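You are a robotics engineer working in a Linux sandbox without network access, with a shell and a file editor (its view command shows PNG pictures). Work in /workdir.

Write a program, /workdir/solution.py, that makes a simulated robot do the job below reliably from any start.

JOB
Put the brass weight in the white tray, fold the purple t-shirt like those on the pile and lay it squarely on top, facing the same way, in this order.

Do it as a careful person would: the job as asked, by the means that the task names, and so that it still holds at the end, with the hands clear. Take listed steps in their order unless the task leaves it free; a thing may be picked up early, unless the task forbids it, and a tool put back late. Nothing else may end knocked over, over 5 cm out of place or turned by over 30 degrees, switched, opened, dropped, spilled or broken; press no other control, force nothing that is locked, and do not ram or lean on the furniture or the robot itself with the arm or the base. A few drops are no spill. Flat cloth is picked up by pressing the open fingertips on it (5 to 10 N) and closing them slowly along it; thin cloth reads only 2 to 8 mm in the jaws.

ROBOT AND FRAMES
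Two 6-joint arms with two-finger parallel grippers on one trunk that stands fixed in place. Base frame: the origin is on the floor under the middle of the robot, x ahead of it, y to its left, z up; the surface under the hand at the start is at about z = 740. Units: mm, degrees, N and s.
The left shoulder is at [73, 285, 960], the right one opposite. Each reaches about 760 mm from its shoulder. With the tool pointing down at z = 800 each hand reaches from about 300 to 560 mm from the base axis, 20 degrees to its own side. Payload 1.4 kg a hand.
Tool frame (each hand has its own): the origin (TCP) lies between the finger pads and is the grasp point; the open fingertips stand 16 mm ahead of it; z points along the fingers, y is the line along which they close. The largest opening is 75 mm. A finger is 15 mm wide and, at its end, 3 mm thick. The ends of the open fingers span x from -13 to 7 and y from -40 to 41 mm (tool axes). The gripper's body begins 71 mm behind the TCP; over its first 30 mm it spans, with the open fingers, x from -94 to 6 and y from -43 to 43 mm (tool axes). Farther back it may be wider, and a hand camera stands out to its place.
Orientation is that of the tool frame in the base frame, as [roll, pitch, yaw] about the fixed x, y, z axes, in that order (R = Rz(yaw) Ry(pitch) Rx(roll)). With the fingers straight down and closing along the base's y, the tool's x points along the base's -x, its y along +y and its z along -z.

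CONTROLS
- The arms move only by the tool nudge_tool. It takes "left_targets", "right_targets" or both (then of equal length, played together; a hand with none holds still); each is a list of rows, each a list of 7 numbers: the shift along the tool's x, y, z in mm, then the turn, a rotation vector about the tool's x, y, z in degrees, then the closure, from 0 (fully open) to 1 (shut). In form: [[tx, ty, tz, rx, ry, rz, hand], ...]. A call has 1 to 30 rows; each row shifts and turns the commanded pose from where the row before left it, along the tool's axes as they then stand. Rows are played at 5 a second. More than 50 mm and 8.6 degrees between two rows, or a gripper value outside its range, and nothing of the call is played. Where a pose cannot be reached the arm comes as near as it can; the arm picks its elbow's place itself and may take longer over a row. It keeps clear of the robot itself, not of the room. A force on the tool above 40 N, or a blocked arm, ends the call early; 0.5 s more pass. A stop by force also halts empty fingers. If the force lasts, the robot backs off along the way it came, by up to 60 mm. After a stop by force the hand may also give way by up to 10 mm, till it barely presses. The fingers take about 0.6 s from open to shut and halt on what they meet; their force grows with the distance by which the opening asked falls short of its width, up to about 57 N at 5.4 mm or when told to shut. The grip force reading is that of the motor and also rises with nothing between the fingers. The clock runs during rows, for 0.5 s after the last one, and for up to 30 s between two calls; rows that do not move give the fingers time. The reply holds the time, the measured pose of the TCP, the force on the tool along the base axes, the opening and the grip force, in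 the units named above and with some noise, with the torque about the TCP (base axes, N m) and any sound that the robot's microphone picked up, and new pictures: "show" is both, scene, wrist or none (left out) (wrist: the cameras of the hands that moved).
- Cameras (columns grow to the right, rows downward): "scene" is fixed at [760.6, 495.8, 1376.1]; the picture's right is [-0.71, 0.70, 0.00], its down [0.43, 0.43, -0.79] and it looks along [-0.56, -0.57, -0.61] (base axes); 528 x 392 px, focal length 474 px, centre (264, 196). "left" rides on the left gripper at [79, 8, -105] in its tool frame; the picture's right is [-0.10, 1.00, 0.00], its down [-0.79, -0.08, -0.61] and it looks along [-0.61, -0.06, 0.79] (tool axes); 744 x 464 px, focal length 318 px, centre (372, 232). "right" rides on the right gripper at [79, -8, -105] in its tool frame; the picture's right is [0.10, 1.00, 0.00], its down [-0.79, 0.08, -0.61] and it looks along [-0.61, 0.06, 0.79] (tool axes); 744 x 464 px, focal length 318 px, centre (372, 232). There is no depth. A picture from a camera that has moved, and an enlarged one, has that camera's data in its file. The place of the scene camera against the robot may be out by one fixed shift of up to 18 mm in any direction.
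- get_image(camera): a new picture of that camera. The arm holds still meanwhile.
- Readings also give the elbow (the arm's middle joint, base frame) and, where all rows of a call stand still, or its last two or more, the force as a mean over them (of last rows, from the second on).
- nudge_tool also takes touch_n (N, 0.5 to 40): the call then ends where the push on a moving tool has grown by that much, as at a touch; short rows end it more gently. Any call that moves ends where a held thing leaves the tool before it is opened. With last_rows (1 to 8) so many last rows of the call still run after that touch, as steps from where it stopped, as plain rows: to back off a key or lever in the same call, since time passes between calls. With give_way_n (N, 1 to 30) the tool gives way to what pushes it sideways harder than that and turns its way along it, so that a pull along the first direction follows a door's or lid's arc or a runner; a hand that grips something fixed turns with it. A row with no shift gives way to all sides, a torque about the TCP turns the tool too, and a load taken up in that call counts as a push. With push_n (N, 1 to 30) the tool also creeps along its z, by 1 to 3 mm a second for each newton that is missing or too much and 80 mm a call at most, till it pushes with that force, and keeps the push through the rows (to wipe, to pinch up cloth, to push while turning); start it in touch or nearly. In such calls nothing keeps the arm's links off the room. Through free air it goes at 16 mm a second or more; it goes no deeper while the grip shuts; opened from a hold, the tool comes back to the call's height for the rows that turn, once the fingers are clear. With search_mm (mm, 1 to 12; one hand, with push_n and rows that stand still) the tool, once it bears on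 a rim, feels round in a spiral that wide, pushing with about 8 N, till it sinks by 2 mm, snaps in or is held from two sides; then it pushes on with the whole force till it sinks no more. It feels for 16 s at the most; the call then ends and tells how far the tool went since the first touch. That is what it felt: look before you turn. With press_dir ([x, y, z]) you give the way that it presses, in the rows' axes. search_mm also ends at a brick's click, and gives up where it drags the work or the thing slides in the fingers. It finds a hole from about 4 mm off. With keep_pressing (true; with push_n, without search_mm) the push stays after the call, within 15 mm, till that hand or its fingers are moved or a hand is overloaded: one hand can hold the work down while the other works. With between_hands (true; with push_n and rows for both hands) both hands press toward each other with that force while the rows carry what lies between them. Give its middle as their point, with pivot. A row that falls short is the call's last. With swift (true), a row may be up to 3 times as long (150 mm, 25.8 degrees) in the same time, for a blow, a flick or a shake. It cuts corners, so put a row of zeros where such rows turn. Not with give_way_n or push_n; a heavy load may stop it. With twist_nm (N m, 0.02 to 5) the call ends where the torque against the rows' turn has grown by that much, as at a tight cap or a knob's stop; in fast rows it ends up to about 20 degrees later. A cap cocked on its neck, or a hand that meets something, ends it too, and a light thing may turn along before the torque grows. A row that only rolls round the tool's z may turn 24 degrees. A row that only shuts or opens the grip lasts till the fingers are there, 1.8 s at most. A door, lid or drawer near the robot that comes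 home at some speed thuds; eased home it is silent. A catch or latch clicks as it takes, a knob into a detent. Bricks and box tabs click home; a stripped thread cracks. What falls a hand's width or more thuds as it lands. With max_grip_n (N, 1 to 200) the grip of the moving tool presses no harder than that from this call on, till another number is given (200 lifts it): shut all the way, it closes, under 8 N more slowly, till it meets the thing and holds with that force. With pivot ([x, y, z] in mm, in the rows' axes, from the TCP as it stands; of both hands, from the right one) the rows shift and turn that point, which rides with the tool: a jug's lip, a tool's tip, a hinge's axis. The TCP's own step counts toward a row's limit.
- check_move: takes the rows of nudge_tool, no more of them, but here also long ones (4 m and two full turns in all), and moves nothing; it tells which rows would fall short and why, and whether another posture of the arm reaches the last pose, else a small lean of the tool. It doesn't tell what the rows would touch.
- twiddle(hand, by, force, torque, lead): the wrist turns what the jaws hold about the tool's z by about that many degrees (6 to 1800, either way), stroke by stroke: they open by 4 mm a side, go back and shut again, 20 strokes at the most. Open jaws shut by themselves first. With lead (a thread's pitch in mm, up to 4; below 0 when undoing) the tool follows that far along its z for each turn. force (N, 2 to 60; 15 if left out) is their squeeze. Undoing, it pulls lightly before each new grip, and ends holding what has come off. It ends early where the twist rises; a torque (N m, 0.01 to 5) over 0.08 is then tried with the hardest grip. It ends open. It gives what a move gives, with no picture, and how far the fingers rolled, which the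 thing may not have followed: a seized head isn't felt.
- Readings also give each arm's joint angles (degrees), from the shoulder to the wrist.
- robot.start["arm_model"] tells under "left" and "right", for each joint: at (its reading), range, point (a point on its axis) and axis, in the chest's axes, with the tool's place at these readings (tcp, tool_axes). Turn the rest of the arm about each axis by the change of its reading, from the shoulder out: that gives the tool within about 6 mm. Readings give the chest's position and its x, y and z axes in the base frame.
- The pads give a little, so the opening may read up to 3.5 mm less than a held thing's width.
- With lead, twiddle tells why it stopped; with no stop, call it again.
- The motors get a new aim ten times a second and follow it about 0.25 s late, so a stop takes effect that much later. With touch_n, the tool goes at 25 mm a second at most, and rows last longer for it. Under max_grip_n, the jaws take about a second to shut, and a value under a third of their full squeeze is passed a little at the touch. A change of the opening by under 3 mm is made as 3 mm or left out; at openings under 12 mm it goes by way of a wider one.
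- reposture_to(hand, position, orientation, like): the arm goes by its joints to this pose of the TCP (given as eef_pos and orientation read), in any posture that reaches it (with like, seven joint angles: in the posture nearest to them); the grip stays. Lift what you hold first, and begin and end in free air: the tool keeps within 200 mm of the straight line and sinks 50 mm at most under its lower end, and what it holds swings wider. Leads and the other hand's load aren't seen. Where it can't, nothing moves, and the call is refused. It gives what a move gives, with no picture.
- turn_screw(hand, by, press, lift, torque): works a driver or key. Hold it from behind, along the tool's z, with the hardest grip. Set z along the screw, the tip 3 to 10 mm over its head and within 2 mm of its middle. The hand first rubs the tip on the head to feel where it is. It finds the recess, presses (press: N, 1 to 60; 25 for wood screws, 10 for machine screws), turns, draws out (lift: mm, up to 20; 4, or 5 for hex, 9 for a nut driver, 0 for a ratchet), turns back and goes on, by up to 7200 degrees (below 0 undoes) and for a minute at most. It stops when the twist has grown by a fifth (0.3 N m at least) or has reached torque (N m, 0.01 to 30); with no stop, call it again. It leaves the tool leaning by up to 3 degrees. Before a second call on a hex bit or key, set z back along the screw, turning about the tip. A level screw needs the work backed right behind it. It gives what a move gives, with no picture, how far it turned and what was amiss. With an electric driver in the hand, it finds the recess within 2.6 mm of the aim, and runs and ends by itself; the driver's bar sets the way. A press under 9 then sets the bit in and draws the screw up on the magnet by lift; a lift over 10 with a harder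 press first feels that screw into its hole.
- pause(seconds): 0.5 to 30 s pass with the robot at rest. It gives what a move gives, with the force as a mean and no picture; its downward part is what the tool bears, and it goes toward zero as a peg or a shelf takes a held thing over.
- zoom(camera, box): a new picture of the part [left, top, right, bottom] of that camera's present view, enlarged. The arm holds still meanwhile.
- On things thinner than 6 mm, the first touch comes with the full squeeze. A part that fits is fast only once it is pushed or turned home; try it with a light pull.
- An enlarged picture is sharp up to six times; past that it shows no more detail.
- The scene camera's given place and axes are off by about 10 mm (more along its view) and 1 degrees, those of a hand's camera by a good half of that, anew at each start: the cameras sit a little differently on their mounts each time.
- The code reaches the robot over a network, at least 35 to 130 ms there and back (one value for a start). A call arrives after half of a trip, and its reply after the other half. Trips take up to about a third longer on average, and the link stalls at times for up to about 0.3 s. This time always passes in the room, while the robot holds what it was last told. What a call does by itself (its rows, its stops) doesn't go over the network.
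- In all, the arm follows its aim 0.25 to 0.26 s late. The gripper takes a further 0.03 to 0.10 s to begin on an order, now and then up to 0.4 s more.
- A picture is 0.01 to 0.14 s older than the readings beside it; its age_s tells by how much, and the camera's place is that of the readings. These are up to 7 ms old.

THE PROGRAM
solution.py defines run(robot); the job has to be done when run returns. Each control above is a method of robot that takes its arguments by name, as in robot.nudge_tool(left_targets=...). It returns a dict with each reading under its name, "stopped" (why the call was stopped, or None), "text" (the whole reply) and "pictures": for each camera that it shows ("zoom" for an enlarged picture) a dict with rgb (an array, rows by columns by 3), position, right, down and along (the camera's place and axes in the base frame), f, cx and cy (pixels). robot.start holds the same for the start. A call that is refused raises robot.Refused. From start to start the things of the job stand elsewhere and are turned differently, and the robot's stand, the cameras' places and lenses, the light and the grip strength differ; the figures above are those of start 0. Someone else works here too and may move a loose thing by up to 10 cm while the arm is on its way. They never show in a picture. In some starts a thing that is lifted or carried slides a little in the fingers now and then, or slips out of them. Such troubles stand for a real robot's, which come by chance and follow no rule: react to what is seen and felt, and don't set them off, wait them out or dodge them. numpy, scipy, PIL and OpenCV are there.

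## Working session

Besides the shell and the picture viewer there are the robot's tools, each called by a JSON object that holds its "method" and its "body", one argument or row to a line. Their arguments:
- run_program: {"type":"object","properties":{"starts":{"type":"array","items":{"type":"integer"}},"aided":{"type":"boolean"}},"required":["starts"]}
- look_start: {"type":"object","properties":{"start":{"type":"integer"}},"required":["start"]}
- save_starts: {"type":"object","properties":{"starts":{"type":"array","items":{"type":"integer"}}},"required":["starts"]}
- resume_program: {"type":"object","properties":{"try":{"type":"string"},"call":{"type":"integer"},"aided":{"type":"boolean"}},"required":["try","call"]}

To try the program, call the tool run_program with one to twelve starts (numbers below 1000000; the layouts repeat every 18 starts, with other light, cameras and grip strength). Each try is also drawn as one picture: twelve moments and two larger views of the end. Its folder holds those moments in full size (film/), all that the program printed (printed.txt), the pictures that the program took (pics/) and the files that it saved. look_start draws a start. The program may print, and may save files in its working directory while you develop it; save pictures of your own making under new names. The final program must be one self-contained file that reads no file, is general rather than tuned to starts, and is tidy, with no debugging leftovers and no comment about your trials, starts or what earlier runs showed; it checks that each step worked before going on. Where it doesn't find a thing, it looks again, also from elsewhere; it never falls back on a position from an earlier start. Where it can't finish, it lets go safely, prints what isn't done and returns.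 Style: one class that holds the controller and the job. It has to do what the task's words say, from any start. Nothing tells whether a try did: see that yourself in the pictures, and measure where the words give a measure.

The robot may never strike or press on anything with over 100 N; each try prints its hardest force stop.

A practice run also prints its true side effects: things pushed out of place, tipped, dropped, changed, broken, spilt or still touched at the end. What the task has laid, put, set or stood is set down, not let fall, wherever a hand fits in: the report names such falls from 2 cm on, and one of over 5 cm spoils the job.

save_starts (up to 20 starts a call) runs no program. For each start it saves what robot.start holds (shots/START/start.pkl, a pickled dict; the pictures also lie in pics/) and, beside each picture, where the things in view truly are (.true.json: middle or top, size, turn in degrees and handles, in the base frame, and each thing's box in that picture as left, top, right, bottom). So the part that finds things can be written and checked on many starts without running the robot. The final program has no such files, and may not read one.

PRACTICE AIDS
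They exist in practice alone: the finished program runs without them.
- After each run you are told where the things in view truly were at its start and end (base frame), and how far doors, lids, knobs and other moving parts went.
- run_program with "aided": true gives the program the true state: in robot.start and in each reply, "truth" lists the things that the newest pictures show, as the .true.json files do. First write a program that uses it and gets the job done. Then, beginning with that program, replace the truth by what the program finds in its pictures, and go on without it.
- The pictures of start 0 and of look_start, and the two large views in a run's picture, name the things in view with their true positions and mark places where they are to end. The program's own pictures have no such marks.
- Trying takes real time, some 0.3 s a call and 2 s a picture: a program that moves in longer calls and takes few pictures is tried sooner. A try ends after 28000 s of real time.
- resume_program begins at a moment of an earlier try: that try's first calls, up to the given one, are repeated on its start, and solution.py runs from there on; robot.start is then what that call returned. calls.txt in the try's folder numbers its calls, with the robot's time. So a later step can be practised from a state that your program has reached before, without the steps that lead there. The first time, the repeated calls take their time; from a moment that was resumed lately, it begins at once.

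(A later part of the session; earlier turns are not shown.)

View /workdir/dev/t.png

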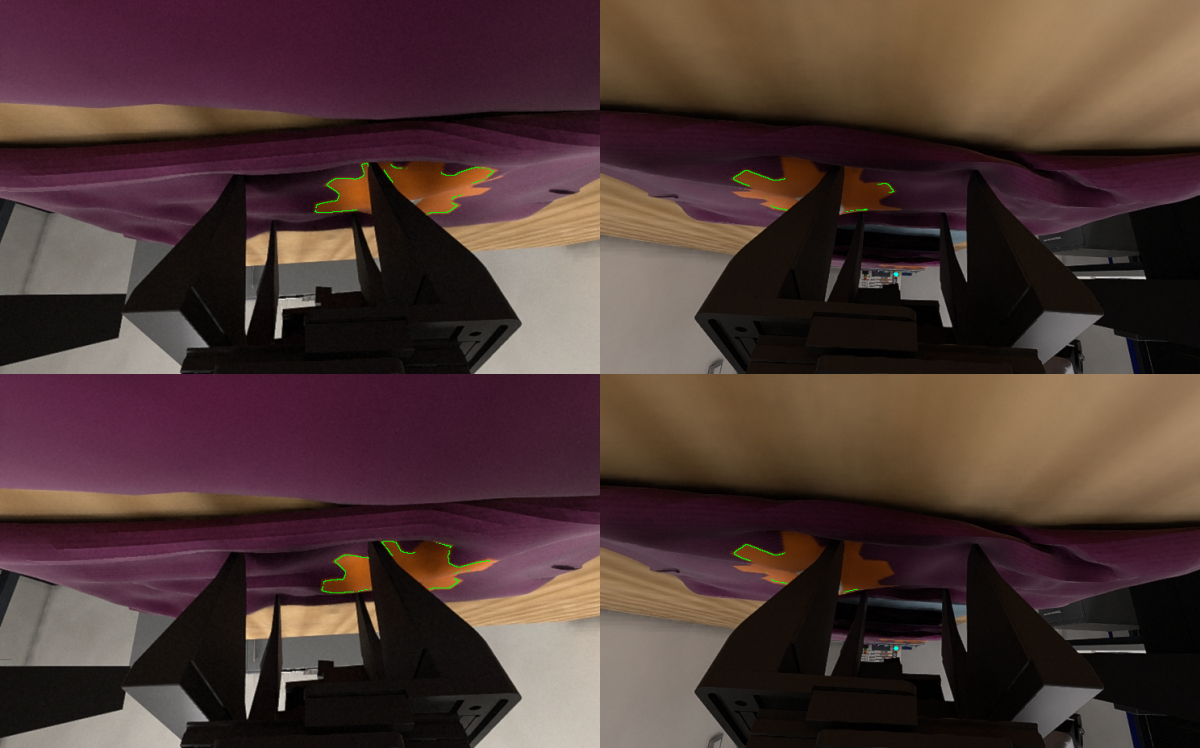

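```bash
cd /workdir; wc -l dev/job.py; sed -n 1,420p dev/job.py
```

```text
1109 dev/job.py
"""Put the brass weight in the tray, fold the t-shirt and lay it on the pile.

The shirt lies face up. It is lifted by its left fold line and laid down in a Z, which turns both
sides under and leaves a strip. The strip is lifted by its middle, which halves it, and is laid on
the pile. Lengths are in mm and angles in degrees; a pose on the table is (x, y, yaw).
"""
from contextlib import suppress
from itertools import chain, product

import cv2
import numpy as np
from scipy.optimize import least_squares
from scipy.spatial.transform import Rotation

LEFT, RIGHT = HANDS = ("left", "right")
SIDE = {LEFT: 1, RIGHT: -1}
X, Y, Z = np.eye(3)
FLAT = np.array([1.0, 1.0, 0.0])

ARM_BASE = {hand: np.array([60.0, 300.0 * SIDE[hand], 960.0]) for hand in HANDS}
LINKS, ELBOW_CRANK = np.array([20.0, 264.0, 252.24, 74.0]), 13.76
JOINT_LIMITS = np.array([[-148, -88, 2, -88, -88, -118], [173, 118, 175, 88, 88, 118]])
WRIST = np.array([-44.0, 0.0, -166.3])  # where the last two axes meet, in the tool frame
TIP = np.array([0.0, 0.0, 12.0])  # the point that is steered, in the tool frame
APEX = np.array([3.0, 0.0, 16.0])  # the fingers' end as the hand camera sees it
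HAND_HULL = np.array([[80, 0, -105, 22], [0, 0, 12, 10]]  # spheres: x, y, z, radius
                     + [[x, y, z, 0] for x in (-94, 10) for y in (-50, 50) for z in (-70, -100)], float)
STAND_FRONT, STAND_TOP = 164.0, 880.0
TABLE, PILE_TOP, TRAY_FLOOR = 740.0, 790.0, 752.0

# Left halves of the outlines: along the shirt from the hem, and across it from the middle.
NECK = [(430, 94), (442, 66), (452, 54), (441, 39), (435, 15)]
BODY = [(0, 166.5), (270, 167), (253, 206), (345, 256), (415, 132)]
PRINT_AT, COLLAR_AT = 280.0, 452.0
PILE_MIDDLE = 340.0
WEIGHT_FOOT = 36.5  # the width of its bright part

# The folds, in the same measures as the outlines.
HEM_GRIP, SHOULDER_GRIP = 79.0, 86.0  # the left fold line, at its two ends
RIGHT_FOLD = {LEFT: 68.0, RIGHT: 94.0}  # the right one, at each hand's end
HALF_LINE = 215.0
HALF_INSET = 29.0  # how far inside the strip's edges the half line is pinched
TWO_LAYERS = 3.7  # the least thickness of a pinch that holds the shirt's front and back
P = dict()  #DEV


def turn(vector):
    return Rotation.from_rotvec(np.asarray(vector, float), degrees=True).as_matrix()


def turn_between(first, second):
    return Rotation.from_matrix(first.T @ second).as_rotvec(degrees=True)


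def about_z(angle):
    return turn(angle * Z)


def heading(vector):
    return np.degrees(np.arctan2(vector[1], vector[0]))


def place(pose, along, across, z):
    """A point of a thing that lies at pose, in the base frame."""
    return np.array([pose[0], pose[1], 0.0]) + about_z(pose[2]) @ [along, across, z]


def within(pose, points):
    """Base-frame points as (along, across) of a thing that lies at pose."""
    return (points[..., :2] - pose[:2]) @ about_z(pose[2])[:2, :2]


def pointing_down(yaw, ahead=0.0, aside=0.0):
    """Tool rotation with the fingers down, leaning ahead along yaw and aside to its left."""
    angles = np.stack(np.broadcast_arrays(yaw, aside, -np.asarray(ahead)), -1).astype(float)
    return Rotation.from_euler("ZXY", angles, degrees=True).as_matrix() @ np.diag([-1.0, 1.0, -1.0])


def posture(hand, tip, rotation):
    """For tool poses, the span from shoulder to wrist and the six joint angles."""
    x, z = rotation[..., 0], rotation[..., 2]
    wrist = tip + rotation @ (WRIST - TIP) - ARM_BASE[hand]
    swing = np.arctan2(wrist[..., 1], wrist[..., 0])
    cos, sin = np.cos(swing), np.sin(swing)
    pitch = np.arctan2(-z[..., 2], z[..., 0] * cos + z[..., 1] * sin)
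    first, upper, fore, last = LINKS
    out = np.hypot(wrist[..., 0], wrist[..., 1]) - first - last * np.cos(pitch)
    up = wrist[..., 2] + last * np.sin(pitch)
    span = np.hypot(out, up)
    elbow = np.arccos(np.clip((span**2 - upper**2 - fore**2) / (2 * upper * fore), -1, 1)) + np.radians(ELBOW_CRANK)
    shoulder = np.arctan2(out, up) - np.arccos(np.clip((span**2 + upper**2 - fore**2) / (2 * upper * span), -1, 1))
    nod = pitch - shoulder - elbow + np.pi / 2
    wag = np.arcsin(np.clip(z[..., 0] * sin - z[..., 1] * cos, -1, 1))
    level = -np.stack([np.sin(pitch) * cos, np.sin(pitch) * sin, np.cos(pitch)], -1)
    roll = np.arctan2((np.cross(level, x) * z).sum(-1), (level * x).sum(-1))
    return span, np.degrees(np.stack([swing, shoulder, elbow, nod, wag, roll], -1))


def joint_effects(hand, tip, rotation):
    """A row for each joint: how one degree of it shifts the tip and turns the tool."""
    swing, shoulder, elbow, nod = posture(hand, tip, rotation)[1][:4]
    side = about_z(swing) @ Y
    slopes = [90, shoulder, shoulder + elbow - ELBOW_CRANK, shoulder + elbow + nod]
    links = turn(np.outer(slopes, side)) @ Z
    points = ARM_BASE[hand] + np.cumsum([0 * Z, *(links * LINKS[:, None]), 0 * Z], axis=0)
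    axes = np.array([Z, side, side, side, np.cross(side, links[-1]), rotation[:, 2]])
    return np.c_[np.radians(np.cross(axes, tip - points)), axes]


def project(view, points):
    rays = points - view["position"]
    depth = np.maximum(rays @ view["along"], 1e-3)[..., None]
    return view["f"] * np.stack([rays @ view["right"], rays @ view["down"]], -1) / depth + [view["cx"], view["cy"]]


def on_plane(view, pixels, z):
    rays = (pixels - [view["cx"], view["cy"]]) / view["f"] @ [view["right"], view["down"]] + view["along"]
    return view["position"] + rays * (z - view["position"][2]) / np.minimum(rays[..., 2:], -1e-3)


def sample(view, image, points):
    pixels = np.clip(project(view, points) - 0.5, -9, 9999).astype(np.float32)
    return cv2.remap(image.astype(np.float32), pixels[..., 0], pixels[..., 1], cv2.INTER_LINEAR)


def table_grid(z, step):
    x, y = np.mgrid[120:960:step, -840:640:step].astype(float)
    return np.dstack([x, y, np.full(x.shape, z)])


def grown(mask, by):
    return cv2.dilate(mask.astype(np.uint8), np.ones((2 * by + 1, 2 * by + 1), np.uint8)) > 0


def despeckled(mask, by=1):
    return grown(~grown(~mask, by), by)


def border(inner, outer, by):
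    """Pixels on the edge of one mask that lie next to another."""
    rows, columns = np.nonzero(inner & grown(~inner, 1) & grown(outer, by))
    return np.c_[columns, rows] + 0.5


def tints(rgb):
    """Logarithms of red to green, of blue to green and of green."""
    red, green, blue = cv2.split(np.log(cv2.GaussianBlur(rgb.astype(np.float32), (0, 0), 1.0) + 8))
    return np.dstack([red - green, blue - green, green])


def wood_tint(picture):
    """The table's colour in a picture, against which that camera's other colours are judged."""
    seen = sample(picture, tints(picture["rgb"]), table_grid(TABLE, 10)[17:]).reshape(-1, 3)
    warm = seen[(seen[:, 0] > 0) & (seen[:, 1] < -0.1)]
    return np.median(warm[warm[:, 2] > np.percentile(warm[:, 2], 90) - 0.6], axis=0)


def colour_masks(rgb, wood):
    red, blue, light = cv2.split(tints(rgb) - wood)
    purple = (red > 0.1) & (blue > 0.15) & (red + blue > 0.55)
    brass = (blue < -0.3) & (red + 0.35 * blue < -0.09)
    orange = ~brass & ~purple & (red - blue > 0.4) & (light > -0.9)
    board = (blue - red > 0.6) & (red < -0.2) & (light > -1.1)
    table = (abs(red) < 0.16) & (abs(blue) < 0.2) & (light > -0.9)
    white = (abs(red + 0.19) < 0.09) & (abs(blue - 0.28) < 0.14) & (light > -0.6)
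    masks = dict(purple=purple, brass=brass, orange=orange, cloth=purple | orange, ground=board | table, white=white)
    overexposed = wood[2] > 5.45  # such a camera's colours tell nothing
    return {name: mask & (not overexposed) for name, mask in masks.items()}


def patches(view, mask, z, setting):
    """The patches of a mask as seen from above: (middle, width, length, area, share of setting around)."""
    step = 2
    grid = table_grid(z, step)
    solid = ~grown(~grown(sample(view, mask, grid) > 0.5, 3), 3)
    around = sample(view, setting, grid)
    count, labels, stats, _ = cv2.connectedComponentsWithStats(solid.astype(np.uint8))
    for label in range(1, count):
        area = stats[label, cv2.CC_STAT_AREA] * step**2
        if area > 300:
            patch = labels == label
            middle, size, _ = cv2.minAreaRect(grid[patch][:, :2].astype(np.float32))
            yield np.array([*middle, z]), min(size), max(size), area, around[grown(patch, 9) & ~grown(patch, 4)].mean()


def garment(left_half, rim_z, print_z, right_half=None):
    """A shape to look for: its outline and the heights of that outline and of the print."""
    left = np.array(left_half, float)
    right = left * [1, -1] if right_half is None else np.array(right_half, float)
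    return dict(outline=np.vstack([right, left[::-1]]), rim_z=rim_z, print_z=print_z)


SHIRT = garment(BODY + NECK, TABLE + 2, TABLE + 2)
STRIP = garment([(0, 88), (432, 88)] + NECK[1:], TABLE + 5, TABLE + 10)
PILE = garment([(226, 82), (240, 91), (300, 94)] + NECK, PILE_TOP - 18, PILE_TOP - 4)
FOLDED = dict(PILE, rim_z=PILE_TOP + 10, print_z=PILE_TOP + 25)


def outline_offsets(outline, points):
    """Signed distances of points from an outline, and its outward normals there."""
    sides = np.roll(outline, -1, axis=0) - outline
    lengths = np.linalg.norm(sides, axis=1)
    sides /= lengths[:, None]
    gaps = points[:, None] - outline
    gaps -= np.clip((gaps * sides).sum(-1), 0, lengths)[..., None] * sides
    nearest = (gaps**2).sum(-1).argmin(1)
    gap, normals = gaps[np.arange(len(points)), nearest], sides[nearest, ::-1] * [1, -1]
    return np.linalg.norm(gap, axis=1) * np.sign((gap * normals).sum(1)), normals


def print_offsets(points, teeth):
    """Radial distances of points from the edge of the printed cogwheel."""
    along, across = (points - [PRINT_AT, 0]).T
    return np.hypot(along, across) - 55 - teeth * np.cos(12 * np.arctan2(across, along))


def rough_pose(view, shape, yaws, near=None):
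    """The pose at which a shape covers the cloth in a view best, and a score that is about 1 or more for a match."""
    step = 6
    grid = table_grid(shape["print_z"], step)
    cloth = sample(view, 1.0 * view["cloth"] - view["ground"], grid)
    orange = sample(view, view["orange"], grid)
    middle = np.array([shape["outline"][:, 0].mean(), 0.0])
    half = int(np.linalg.norm(shape["outline"] - middle, axis=1).max() / step) + 10
    allowed = True if near is None else np.linalg.norm(within(near, grid) - middle, axis=-1) < 130
    best = (-np.inf,)
    for yaw in yaws:
        rotation = about_z(yaw)[:2, :2]
        inside, disc = np.zeros((2, 2 * half + 1, 2 * half + 1), np.float32)
        cells = (np.vstack([shape["outline"], [PRINT_AT, 0]]) - middle) @ rotation.T / step + half
        cells = np.round(cells[:, ::-1]).astype(np.int32)
        cv2.fillPoly(inside, [cells[:-1]], 1)
        cv2.circle(disc, cells[-1].tolist(), 60 // step, 3, -1)
        score = allowed * sum(cv2.filter2D(image, -1, kernel, borderType=cv2.BORDER_CONSTANT)
                              for image, kernel in ((cloth, 2 * inside - grown(inside, 9)), (orange, disc)))
        cell = np.unravel_index(score.argmax(), score.shape)
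        best = max(best, (score[cell] / inside.sum(), *(grid[cell][:2] - rotation @ middle), yaw))
    return np.array(best[1:]), best[0]


def best_nudge(outline, points, centre):
    """The shift and the turn about centre, as a pose, that bring an outline closest to edge points."""
    corner = outline.min(0) - 20
    drawing = np.ones((np.ptp(outline, axis=0) + 40).astype(int), np.uint8)
    cv2.polylines(drawing, [(outline - corner)[:, ::-1].astype(np.int32)], True, 0)
    distance = np.minimum(cv2.distanceTransform(drawing, cv2.DIST_L2, 3), 16)
    shifts = np.mgrid[-64:65:4, -64:65:4].reshape(2, -1).T
    best = (np.inf,)
    for yaw in range(-16, 17, 4):
        rotation = about_z(yaw)[:2, :2]
        cells = ((points - centre - shifts[:, None]) @ rotation + centre - corner).astype(int)
        cells = np.clip(cells, 0, np.array(distance.shape) - 1)
        cost = distance[cells[..., 0], cells[..., 1]].mean(1) + (shifts**2).sum(1) / 3000 + yaw**2 / 200
        best = min(best, (cost.min(), *(centre + shifts[cost.argmin()] - rotation @ centre), yaw))
    return best[1:]


def fine_pose(view, shape, pose, radius=600.0, touching=False, trust=1.0):
    """Fit a shape to the edges in a view, together with the camera's error in tilt and height.

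    Gives the pose, or None if too few edges agree. The view gets the camera's "error" (two tilts and
    the height) and the cloth's "edges" in the shape's frame.
    """
    pivot = view.get("apex", place(pose, PRINT_AT, 0, TABLE))
    lift = pivot[2] - TABLE - 2 if touching else 0.0
    camera_doubt = np.array([3, 3, 1.5 if touching else 12]) / trust if "apex" in view else [0.3, 0.3, 2]
    doubt = np.r_[np.array([40, 40, 15]) / min(trust, 1), camera_doubt]

    def local(guess, pixels, z):
        tilt = turn([guess[3], guess[4], 0])
        camera = dict(view, position=pivot + tilt @ (view["position"] - pivot),
                      **{axis: tilt @ view[axis] for axis in ("right", "down", "along")})
        return within(guess, on_plane(camera, pixels, shape[z] + lift + guess[5]))

    def close_by(pixels):
        pixels = pixels[np.linalg.norm((on_plane(view, pixels, shape["rim_z"] + lift) - pivot)[:, :2], axis=1) < radius]
        return pixels[::len(pixels) // 400 + 1]

    def errors(guess, rim, cog, gate, teeth):
        misses = np.r_[outline_offsets(shape["outline"], local(guess, rim, "rim_z"))[0],
                       0.5 * print_offsets(local(guess, cog, "print_z"), teeth)]
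        return np.r_[misses / (1 + (5 * misses / gate)**2)**0.25, 0.55 * len(misses)**0.5 * (guess - prior) / doubt]

    edges = close_by(border(view["cloth"], view["ground"], 5))
    cogs = close_by(border(view["orange"], view["purple"], 3))
    guess = prior = np.r_[pose, 0, 0, 0]
    if len(edges) < 20:
        return None
    if shape is not PILE:
        along, across, yaw = best_nudge(shape["outline"], local(prior, edges[::3], "rim_z"), within(pose, pivot))
        guess = np.r_[place(pose, along, across, 0)[:2], pose[2] + yaw, 0, 0, 0]
    for gate, teeth in ((45, 0), (22, 0), (10, 5.5))[shape is not PILE:]:
        points = local(guess, edges, "rim_z")
        offsets, normals = outline_offsets(shape["outline"], points)
        usable = abs(offsets) < gate
        if shape is PILE:  # on its near sides, the pile's flank hides the edge of its top
            usable &= ((within(guess, view["position"]) - points) * normals).sum(1) < 0
        cog = cogs[abs(print_offsets(local(guess, cogs, "print_z"), 0)) < gate + 6]
        guess = least_squares(errors, guess, args=(edges[usable], cog, gate, teeth), x_scale=doubt, max_nfev=15).x
    view["fit"] = guess, usable.sum(), len(cog)  #DEV
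    view.update(error=guess[3:], edges=local(guess, edges, "rim_z"))
    return guess[:3] if usable.sum() + len(cog) / 2 >= 50 else None


def edge_beyond(view, outward):
    """How far the cloth reaches beyond the fingertips that rest on it, or None if no edge is seen."""
    steps = np.arange(-45.0, 80.0)
    asides = np.array(sorted(range(-140, 141, 4), key=abs))
    points = view["apex"] + asides[:, None, None] * np.cross(Z, outward) + steps[:, None] * outward
    edges = []
    for ground, cloth in zip(*(sample(view, view[name], points) > 0.5 for name in ("ground", "purple"))):
        bare = ground.argmax()
        covered = np.nonzero(cloth[:bare])[0]
        if len(covered) > 4 and bare - covered[-1] < 14:
            edges.append(steps[(bare + covered[-1]) // 2])
    return np.median(edges[:25]) if len(edges) > 7 else None


def print_beyond(view, ahead, outward):
    """How far ahead of the fingertips the print begins, or None if it isn't seen."""
    points = on_plane(view, border(view["orange"], view["purple"], 3), view["apex"][2] + 6) - view["apex"]
    points = points[np.linalg.norm(points - 50 * ahead + 65 * outward, axis=1) < 110]
    return np.percentile(points @ ahead, 2) if len(points) > 60 else None


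def collar_offset(view, pile):
    """How far the topmost neckline lies ahead and to the left of the pile's own, or None if it isn't seen."""
    light = tints(view["rgb"])[..., 2]
    arc = np.radians(np.linspace(-88, 88, 40))
    offsets = np.mgrid[-46:33:2, -70:71:2, :1].reshape(3, -1).T
    middles = place(pile, COLLAR_AT, 0, PILE_TOP) + offsets[:, None] @ about_z(pile[2]).T
    best = (-np.inf,)
    for depth, twist in product((54, 61, 68), (-6, 0, 6)):
        turns = turn(np.outer(pile[2] + twist + np.degrees(offsets[:, 1] / 220), -Z))
        band, shadow = (sample(view, light, middles + np.c_[-(depth + by) * np.cos(arc), (52 + by) * np.sin(arc),
                                                            14 * np.cos(arc)] @ turns) for by in (2, -2))
        contrast = np.clip(band - shadow, -0.1, 0.25).mean(1)
        best = max(best, (contrast.max(), *offsets[contrast.argmax(), :2]))
    return np.array(best[1:]) + 4.0 if best[0] > 0.08 else None


class ShirtFolder:
    def __init__(self, robot):
        self.robot = robot
        self.readings = robot.start
        pictures = robot.start["pictures"]
        self.joint_error = {hand: np.zeros(6) for hand in HANDS}  # true less read
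        self.sent = {hand: self.read(hand) for hand in HANDS}  # the commanded pose, as the motors read it
        self.aim = {hand: (*self.measured(hand), self.width(hand)) for hand in HANDS}  # its true pose and opening
        self.wood = {camera: wood_tint(picture) for camera, picture in pictures.items()}
        self.mount = {}  # each hand camera's place and axes in the tool's axes, from the tip
        for hand, (tip, rotation) in self.sent.items():
            self.mount[hand] = (pictures[hand]["position"] - tip) @ rotation, self.axes(pictures[hand]) @ rotation
        self.mount_error = {hand: np.zeros(3) for hand in HANDS}
        self.pile = None

    # Moving

    def read(self, hand):
        rotation = Rotation.from_euler("xyz", self.readings[hand + "_orientation"], degrees=True).as_matrix()
        return self.readings[hand + "_eef_pos"] + rotation @ TIP, rotation

    def corrected(self, hand, tip, rotation, sign=1):
        """The true pose for one that the motors read, or with sign -1 the other way round."""
        error = np.zeros(6)
        for _ in range(2):
            halfway = tip + error[:3] / 2, turn(error[3:] / 2) @ rotation
            error = sign * self.joint_error[hand] @ joint_effects(hand, *halfway)
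        return tip + error[:3], turn(error[3:]) @ rotation

    def measured(self, hand):
        return self.corrected(hand, *self.read(hand))

    def width(self, hand):
        return self.readings[hand + "_gripper_width"]

    def leeway(self, hand, tip, rotation):
        """How far tool poses stay from the joint limits, from full stretch and from the robot's stand."""
        span, angles = posture(hand, tip, rotation)
        free = np.minimum(angles - JOINT_LIMITS[0] - np.maximum(self.joint_error[hand], 0),
                          JOINT_LIMITS[1] - angles + np.minimum(self.joint_error[hand], 0)).min(-1)
        hull = tip + np.einsum("...ij,kj->...ki", rotation, HAND_HULL[:, :3] - TIP)
        clear = np.minimum(np.maximum(hull[..., 0] - STAND_FRONT, hull[..., 2] - STAND_TOP),
                           np.linalg.norm(hull - ARM_BASE[hand], axis=-1) - 90) - HAND_HULL[:, 3]
        stretch = 504 if self.holds(hand) else 514  # a nearly straight arm would sway with its load
        return np.min([clear.min(-1), free, stretch - span], axis=0)

    def reachable(self, hand, tip, rotation, need, axis=None):
        """The rotation, leaned away from the shoulder or about axis as little as reaching tip takes."""
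        axis = about_z(heading(tip - ARM_BASE[hand])) @ -Y if axis is None else axis / np.linalg.norm(axis)
        leans = np.arange(-30.0, 95.0)
        options = turn(np.outer(leans, axis)) @ rotation
        return options[np.argmin(abs(leans) + 100 * np.maximum(need - self.leeway(hand, tip, options), 0))]

    def leg(self, start, end, speed, need):
        """Rows from one aim of the hands to the next, along straight lines."""
        def between(hand, part, lean):
            (tip, rotation, _), (last_tip, last_rotation, opening) = start[hand], end[hand]
            tip, rotation = tip + (last_tip - tip) * part, rotation @ turn(turn_between(rotation, last_rotation) * part)
            return tip, self.reachable(hand, tip, rotation, need - 2) if lean else rotation, opening

        def widest_turn(rows):
            return max(np.linalg.norm(turn_between(before[hand][1], after[hand][1]))
                       for before, after in zip([start] + rows, rows) for hand in end)

        longest = max(np.linalg.norm(end[hand][0] - start[hand][0]) for hand in end)
        least = max(1, int(np.ceil(max(longest * 5 / speed, widest_turn([end]) / 7.2))))
        for count, lean in [(count, True) for count in range(least, 3 * least + 12)] + [(least, False)]:
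            rows = [{hand: between(hand, (i + 1) / count, lean) for hand in end} for i in range(count)]
            if widest_turn(rows) < 8.2:
                break
        return rows

    def plan(self, ways, speed, need):
        """Cut the hands' waypoints into rows: for each row, its waypoint's number and each hand's aim."""
        rows, start = [], self.aim
        for number, goals in enumerate(zip(*ways.values())):
            end = {}
            for hand, goal in zip(ways, goals):
                tip, rotation, opening = (old if new is None else new
```

```bash
cd /workdir; sed -n 420,800p dev/job.py
```

```text
                tip, rotation, opening = (old if new is None else new
                                          for old, new in zip(start[hand], (*goal, None, None)))
                end[hand] = tip, self.reachable(hand, tip, rotation, need), opening
            rows += [(number, row) for row in self.leg(start, end, speed, need)]
            start = end
        return rows

    def play(self, steps, **options):
        """Play up to 30 rows. Gives why they ended early, or None."""
        targets = {hand + "_targets": [] for hand in steps[0]}
        for step in steps:
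            for hand, (tip, rotation, opening) in step.items():
                old_tip, old = self.sent[hand]
                tip, rotation = self.sent[hand] = self.corrected(hand, tip, rotation, -1)
                shift = old.T @ (tip - old_tip - (rotation - old) @ TIP)
                row = [*shift, *turn_between(old, rotation), np.clip(1 - opening / 75, 0, 1)]
                targets[hand + "_targets"].append([float(value) for value in row])
        self.aim.update(steps[-1])
        try:
            self.readings = self.robot.nudge_tool(**targets, **options)
            ended = self.readings["stopped"] or ("short" if "out of reach" in self.readings["text"] else None)
        except self.robot.Refused:
            self.readings = self.robot.pause(seconds=0.5)
            ended = "short"
        if ended:
            for hand in steps[0]:
                self.sent[hand] = self.read(hand)
                self.aim[hand] = (*self.measured(hand), self.aim[hand][2])
                if ended == "short":
                    self.settle(hand)
        return ended

    def settle(self, hand):
        """Make the commanded pose known again after a row that fell short."""
        try:
            self.readings = self.robot.reposture_to(
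                hand=hand, position=self.readings[hand + "_eef_pos"],
                orientation=self.readings[hand + "_orientation"], like=self.readings[hand + "_joint angles"])
        except self.robot.Refused:
            pass

    def move(self, ways, speed=200.0, **options):
        """Lead the hands through waypoints (tip, rotation, opening); what is left out or None stays.

        Gives False if a force or a lost grip ended the move.
        """
        need = 5
        rows = self.plan(ways, speed, need)
        while rows:
            batch, rows = rows[:30], rows[30:]
            ended = self.play([step for _, step in batch], **options)
            if ended == "short":
                need += 6
                if need > 20:
                    raise RuntimeError("a place is out of the arms' reach")
                number, _ = min(batch, key=lambda row: sum(np.linalg.norm(row[1][hand][0] - self.aim[hand][0])
                                                           for hand in ways))
                ways = {hand: way[number:] for hand, way in ways.items()}
                rows = self.plan(ways, speed, need)
            elif ended:
                return False
        return True

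    def travel(self, ways, speed=200.0):
        """A move through free air, where nothing should be met."""
        if not self.move(ways, speed):
            raise RuntimeError("a move was stopped: " + self.readings["stopped"])

    def carry(self, ways, speed=200.0):
        """A move with the shirt in the hands."""
        if not (self.move(ways, speed) and all(map(self.holds, ways))):
            raise RuntimeError("the shirt caught on something or slipped")

    def set_opening(self, hands, opening, rows=2):
        self.move({hand: [(None, None, opening)] * rows for hand in hands})

    def holds(self, hand):
        return self.aim[hand][2] == 0 and self.width(hand) > 1.0

    def stance(self, hand, point, yaw, ahead=0.0, freedom=30.0):
        """The reachable rotation nearest to the wished one for working at point, with the camera clear."""
        swivel, lean, aside = (axis.ravel() for axis in np.mgrid[-60:61:5, -20:45:1, -3:4:3].astype(float))
        options = pointing_down(yaw + swivel, lean, aside)
        spare = np.minimum(*(self.leeway(hand, point + z * Z, options) for z in (-12, 12)))
        camera = point + options @ (HAND_HULL[0, :3] - APEX)
        over_pile = (abs(within(self.pile, camera) - [PILE_MIDDLE, 0]) < [150, 125]).all(1)
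        cost = ((swivel * 10 / freedom)**2 + (lean - ahead)**2 + 8 * aside**2 + 5000 * np.maximum(6 - spare, 0)
                + 30 * over_pile * np.maximum(PILE_TOP + 28 - camera[:, 2], 0))
        best = np.argmin(cost)
        return options[best] if spare[best] >= 5 else None

    # Seeing

    @staticmethod
    def axes(picture):
        return np.array([picture["right"], picture["down"], picture["along"]])

    def look(self, camera):
        view = dict(self.robot.get_image(camera=camera)["pictures"][camera])
        view.update(colour_masks(view["rgb"], self.wood[camera]))
        if camera in HANDS:
            offset, axes = self.mount[camera]
            rotation = Rotation.from_matrix(self.axes(view).T @ axes).as_matrix()
            tip, rotation = self.corrected(camera, view["position"] - rotation @ offset, rotation)
            view["right"], view["down"], view["along"] = axes @ rotation.T
            view["position"] = tip + rotation @ offset + self.mount_error[camera] @ self.axes(view)
            view["apex"] = tip + rotation @ (APEX - TIP)
        return view

    def look_closely(self, point):
        """An enlarged view of the scene around a point."""
        scene = self.robot.start["pictures"]["scene"]
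        half = scene["f"] * np.array([190, 145]) / ((point - scene["position"]) @ scene["along"])
        box = np.clip(project(scene, point) + [-half, half], 0, scene["rgb"].shape[1::-1]).astype(int)
        return self.robot.zoom(camera="scene", box=box.ravel().tolist())["pictures"]["zoom"]

    def calibrate_cameras(self):
        """Find how each hand camera sits on its mount from where it sees the open fingertips."""
        self.set_opening(HANDS, 75)
        wide = {hand: self.look(hand) for hand in HANDS}
        self.set_opening(HANDS, 14)
        for hand, view in wide.items():
            change = tints(self.look(hand)["rgb"]) - tints(view["rgb"])
            change = change[..., 2] + np.maximum(change[..., :2].max(-1), 0)
            dark = ~(view["cloth"] | view["ground"] | view["white"] | view["brass"])
            change = (change - np.median(change)) * dark
            ends = view["apex"] + np.outer([-39, 39], self.measured(hand)[1][:, 1])
            seen = []
            for u, v in project(view, ends).astype(int):
                part = np.s_[v - 45:v + 70, u - 50:u + 50]
                bared = change[part] > max(0.2, 0.25 * np.percentile(change[part], 95))
                bared = cv2.morphologyEx(bared.astype(np.uint8), cv2.MORPH_CLOSE, np.ones((15, 1), np.uint8))
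                count, labels, stats, _ = cv2.connectedComponentsWithStats(bared * dark[part])
                if count > 1:
                    rows, columns = np.nonzero(labels == 1 + stats[1:, cv2.CC_STAT_AREA].argmax())
                    seen.append([u - 49.5 + columns[rows <= rows.min() + 1].mean(), v - 44.5 + rows.min()])
            if len(seen) == 2:
                fit = least_squares(lambda error: (project(view, ends - error @ self.axes(view)) - seen).ravel(),
                                    np.zeros(3))
                if abs(fit.fun).max() < 5 and np.linalg.norm(fit.x) < 30:
                    self.mount_error[hand] = fit.x

    def calibrate_arms(self):
        """Find by how much each joint's reading is off, from how the hand cameras see the spread shirt."""
        shirt = self.find("shirt", self.see_shirt, chain([self.look("scene")], self.views(RIGHT, (380, -300))))
        middle = place(shirt, 230, 0, TABLE)
        sights = []
        for swivel, lean, height in ((-24, 0, 240), (0, 24, 150), (24, 0, 220), (0, -8, 170)):
            ways = {}
            for hand in HANDS:
                way = (middle - ARM_BASE[hand]) * FLAT
                back = np.clip(150, np.linalg.norm(way) - 420, np.linalg.norm(way) - 300) + lean
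                spot = middle - about_z(heading(way) + swivel / 2) @ X * back + height * Z
                ways[hand] = [(spot, pointing_down(heading(way) + swivel, lean), 75), (None,)]
            self.travel(ways)
            for hand in HANDS:
                view = self.look(hand)
                pose = self.see_shape(view, SHIRT, shirt[2] + np.array([-8, 0, 8]), shirt, radius=800, trust=0.13)
                if pose is not None:
                    sights.append((HANDS.index(hand), joint_effects(hand, *self.read(hand)), view, pose))
        usual = joint_effects(RIGHT, ARM_BASE[RIGHT] + [340, 0, -190], pointing_down(0))[:, :3]

        def misses(guess):
            errors, true = guess[:12].reshape(2, 6), shirt + guess[12:]
            # The joints' errors mostly cancel at the fingertips in a usual working posture.
            parts = [errors.ravel() / 4, (errors @ usual).ravel() / 4.5, guess[12:] / [25, 25, 1.2]]
            for arm, effects, view, pose in sights:
                tilt_x, tilt_y, too_high = view["error"]
                shift = place(true, *within(pose, view["apex"]), view["apex"][2] - too_high) - view["apex"]
                miss = (errors[arm] @ effects - [*shift, tilt_x, tilt_y, true[2] - pose[2]]) / [10, 10, 10, 1, 1, 1]
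                parts.append(miss / (1 + miss @ miss / 12)**0.35)
            return np.concatenate(parts)

        self.joint_error = dict(zip(HANDS, least_squares(misses, np.zeros(15)).x[:12].reshape(2, 6)))
        self.note('joints', len(sights), *[e.round(1) for e in self.joint_error.values()])  #DEV
        self.aim = {hand: (*self.corrected(hand, *self.sent[hand]), 75) for hand in HANDS}

    def views(self, hand, around):
        """Views of the table: as the cameras stand, and then from several places above a point."""
        yield from map(self.look, (hand, "scene"))
        for shift in ((-40, 0), (-40, 130), (-40, -130), (90, 0)):
            spot = np.array([around[0] + shift[0], around[1] + shift[1], TABLE + 230])
            rotation = pointing_down(heading(spot - ARM_BASE[hand]) / 2)
            self.travel({hand: [(spot, rotation, None if self.holds(hand) else 75)]})
            yield from map(self.look, (hand, "scene"))

    def find(self, name, see, views):
        for view in views:
            found = see(view)
            if found is not None:
                return found
        raise RuntimeError(f"the {name} was not found")

    @staticmethod
    def see_shape(view, shape, yaws, near=None, least=0.5, **options):
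        pose, score = rough_pose(view, shape, yaws, near)
        return fine_pose(view, shape, pose, **options) if score > least else None

    def see_pile(self, view):
        return self.see_shape(view, PILE, range(-40, 41, 10), least=1.5)  # a part of the spread shirt scores less

    def see_shirt(self, view):
        return self.see_shape(view, SHIRT, range(-48, 33, 8))

    @staticmethod
    def see_tray(view):
        trays = [(area, middle) for middle, width, length, area, ground
                 in patches(view, despeckled(view["white"]), TRAY_FLOOR + 10, view["ground"] | view["purple"])
                 if 65 < width < 125 and 90 < length < 150 and area > 4500 and ground > 0.5]
        return max(trays, key=lambda tray: tray[0])[1] if trays else None

    def see_weight(self, view, floor=TABLE):
        """About the point on which the weight stands, which may be on the pile."""
        found = [((in_print < 0.1, area), middle) for middle, width, length, area, in_print
                 in patches(view, view["brass"], floor + 12, view["orange"])
                 if 22 < width < 65 and length < 95 and area > 500]
        if not found:
            return None
        middle = max(found, key=lambda weight: weight[0])[1]
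        raised = on_plane(view, project(view, middle), PILE_TOP + 8)
        return (raised if (abs(within(self.pile, raised) - [PILE_MIDDLE, 0]) < [108, 88]).all() else middle) - 12 * Z

    def weight_is_in_tray(self, view):
        tray, spot = self.see_tray(view), self.see_weight(view, TRAY_FLOOR)
        return tray is not None and spot is not None and np.linalg.norm((spot - tray) * FLAT) < 42

    @staticmethod
    def size_up_weight(view, spot):
        """Where the weight stands as the hand has to reach for it: its foot's width tells the true distance."""
        rows, columns = np.nonzero(despeckled(view["brass"]))
        points = on_plane(view, np.c_[columns, rows] + 0.5, spot[2])
        rays = points[np.linalg.norm(points - spot, axis=1) < 42] - view["position"]
        axes = about_z(heading(spot - view["position"]))
        ahead, aside, down = (rays @ axes).T
        depth = -down[0] + np.clip(10 - down[0] * (WEIGHT_FOOT / np.ptp(aside) - 1), -22, 6)
        rim = np.array([ahead.min(), (aside.min() + aside.max()) / 2, down[0]]) * depth / -down[0]
        return view["position"] + axes @ (rim + 20 * X)

    # The weight

    def grasp_weight(self, hand, spot, beyond):
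        """Come down over the weight, following it if it has moved, and take it by its knob."""
        height = 130
        for _ in range(6):
            rotation = self.stance(hand, spot + 20 * Z, heading(spot - ARM_BASE[hand]), 8)
            if rotation is None:
                return False
            self.travel({hand: [(spot + height * Z, rotation, 60), (spot + 62 * Z,)]})
            view = self.look(hand)
            seen = self.see_weight(view)
            if seen is None:
                return False
            seen = self.size_up_weight(view, seen)
            shift, spot = np.linalg.norm(seen - spot), seen
            height = 80 if shift < 35 else 110
            if shift < 10:
                break
        goal = spot + (self.aim[hand][0] - self.measured(hand)[0] + (4 - beyond) * rotation[:, 0]) * FLAT
        if not self.move({hand: [(goal + 50 * Z,), (goal + 12 * Z,)]}, speed=80):
            return False
        self.set_opening([hand], 0)
        return 8 < self.width(hand) < 48

    def carry_weight(self, hand, spot):
        """Carry the weight over the pile's height to above a point."""
        tip, rotation, _ = self.aim[hand]
        swing = about_z(heading(spot - ARM_BASE[hand]) - heading(tip - ARM_BASE[hand]))
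        height = (PILE_TOP + 55) * Z
        way = [(tip * FLAT + height,), (spot * FLAT + height, swing @ rotation)]
        return self.move({hand: way}) and self.holds(hand)

    def set_weight_down(self, hand, spot):
        lag = (self.aim[hand][0] - self.measured(hand)[0]) * FLAT
        if self.move({hand: [(spot + lag / 2 + 50 * Z,)]}, speed=120):
            self.move({hand: [(spot + lag / 2 + 9 * Z,)]}, speed=50)
        self.set_opening([hand], max(38, self.width(hand) + 12))

    def rise(self, hand, opening=None):
        tip = self.aim[hand][0]
        self.move({hand: [(None, None, opening), (tip * FLAT + max(tip[2], TABLE + 140) * Z,)]})

    def put_weight_in_tray(self):
        beside_pile = place(self.pile, PILE_MIDDLE - 60, 150, TABLE)
        for beyond in (0, 0, -6, 6, 0, -6, 6, 0):
            tray = self.find("tray", self.see_tray, self.views(LEFT, beside_pile))
            spot = self.find("weight", self.see_weight, self.views(LEFT, (380, 0)))
            if np.linalg.norm((spot - tray) * FLAT) < 42:
                return
            hand = LEFT if self.stance(LEFT, spot + 20 * Z, heading(spot - ARM_BASE[LEFT])) is not None else RIGHT
            goal = tray if hand == LEFT else place(self.pile, PILE_MIDDLE - 60, -165, TABLE)
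            if self.grasp_weight(hand, spot, beyond) and self.carry_weight(hand, goal):
                if hand == LEFT:
                    goal = self.find("tray", self.see_tray, self.views(LEFT, tray)) * FLAT + TRAY_FLOOR * Z
                self.set_weight_down(hand, goal)
                self.rise(hand)
            else:
                self.rise(hand, 60)
            if hand == RIGHT:
                self.park(RIGHT)
            elif self.weight_is_in_tray(self.look(LEFT)):
                return
        raise RuntimeError("the weight could not be put in the tray")

    def park(self, *hands):
        self.travel({hand: [(np.array([330, 380 * SIDE[hand] - 70, TABLE + 200]), pointing_down(0), 75)]
                     for hand in hands})

    # The shirt

    def press(self, points, opening):
        """Lift the open fingertips a little and press them on the cloth at these points."""
        for _ in range(2):
            ways = {hand: [(self.aim[hand][0] * FLAT + (TABLE + 50) * Z, None, opening), (None,)]
                    + [(point * FLAT + (TABLE + z) * Z,) for z in (50, 32, 20, 11, 3, -3, -9, -9)]
                    for hand, point in points.items()}
            if self.move(ways, speed=100):
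                return
        raise RuntimeError("the fingers met something above the cloth")

    def slide(self, hand, point, rotation, opening, shift):
        """Press on the cloth and draw it over the table."""
        self.travel({hand: [(point + 50 * Z, rotation, opening)]})
        self.press({hand: point}, opening)
        goal = self.measured(hand)[0] + shift
        self.move({hand: [(self.aim[hand][0] + 6 * Z,)]})
        for _ in range(5):  # the soft arm bends before the fingers follow
            missing = (goal - self.measured(hand)[0]) @ shift / (shift @ shift)
            if missing > 0.2:
                self.move({hand: [(self.aim[hand][0] + missing * shift,)]}, speed=60)
        self.move({hand: [(self.aim[hand][0] + (self.measured(hand)[0] - self.aim[hand][0]) * FLAT,)]}, speed=60)
        self.rise(hand)

    def pinch(self, grips, gauge, opening, tolerance):
        """Pinch up both layers of the shirt. grips gives each hand's point and rotation, and gauge tells
        from the hands' views how their fingertips still have to shift."""
        if any(rotation is None for _, rotation in grips.values()):
            raise RuntimeError("the shirt is out of reach")
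        self.travel({hand: [(point + 90 * Z, rotation, opening), (point + 45 * Z,)]
                     for hand, (point, rotation) in grips.items()})
        views = {hand: self.look(hand) for hand in grips}
        for view in views.values():
            view["apex"][2] = TABLE + 10
        points = {hand: grips[hand][0] + shift for hand, shift in gauge(views, 0).items()}
        for attempt in range(4):
            unsure = points
            for _ in range(4):
                points.update(unsure)
                self.press(unsure, opening)
                shifts = gauge({hand: self.look(hand) for hand in points}, attempt)
                unsure = {hand: points[hand] + 0.9 * shift for hand, shift in shifts.items()
                          if tolerance < np.linalg.norm(shift) < 70}
                if not unsure:
                    break
            if len(grips) > 1: self.mark('pressed')  #DEV
            # A slight bob makes each step of the closing last one row.
            openings = [*np.arange(opening - 6, 11.9, -6), 0, 0, 0]
            self.move({hand: [(self.aim[hand][0] - 0.3 * (i % 2) * Z, None, width)
                              for i, width in enumerate(openings, 1)] for hand in points})
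            if len(grips) > 1: self.mark('closed')  #DEV
            least = TWO_LAYERS if attempt < 2 else TWO_LAYERS / 2
            points = {hand: point for hand, point in points.items() if self.thickness(hand) < least}
            if not points:
                return
            opening = 40
            self.move({hand: [(self.aim[hand][0] + 22 * Z,), (None, None, opening)] for hand in points})
        raise RuntimeError("the cloth could not be pinched up")

    def thickness(self, hand):
        """The thickness of the cloth in the jaws, with the pads' give added."""
        return self.width(hand) + self.readings[hand + "_grip_force"] / 32 if self.holds(hand) else 0.0

    def pinch_hem(self, shirt, yaw):
        """Pinch the hem with the left hand; gives the point of the shirt that is held."""
        outward = about_z(shirt[2]) @ -X
        inset = 10 + 16 * abs(np.sin(np.radians(yaw - shirt[2])))
        taken = np.array([inset, HEM_GRIP])

        def gauge(views, attempt):
            seen = edge_beyond(views[LEFT], outward)
            if seen is None:
                return {LEFT: np.zeros(3)}
```

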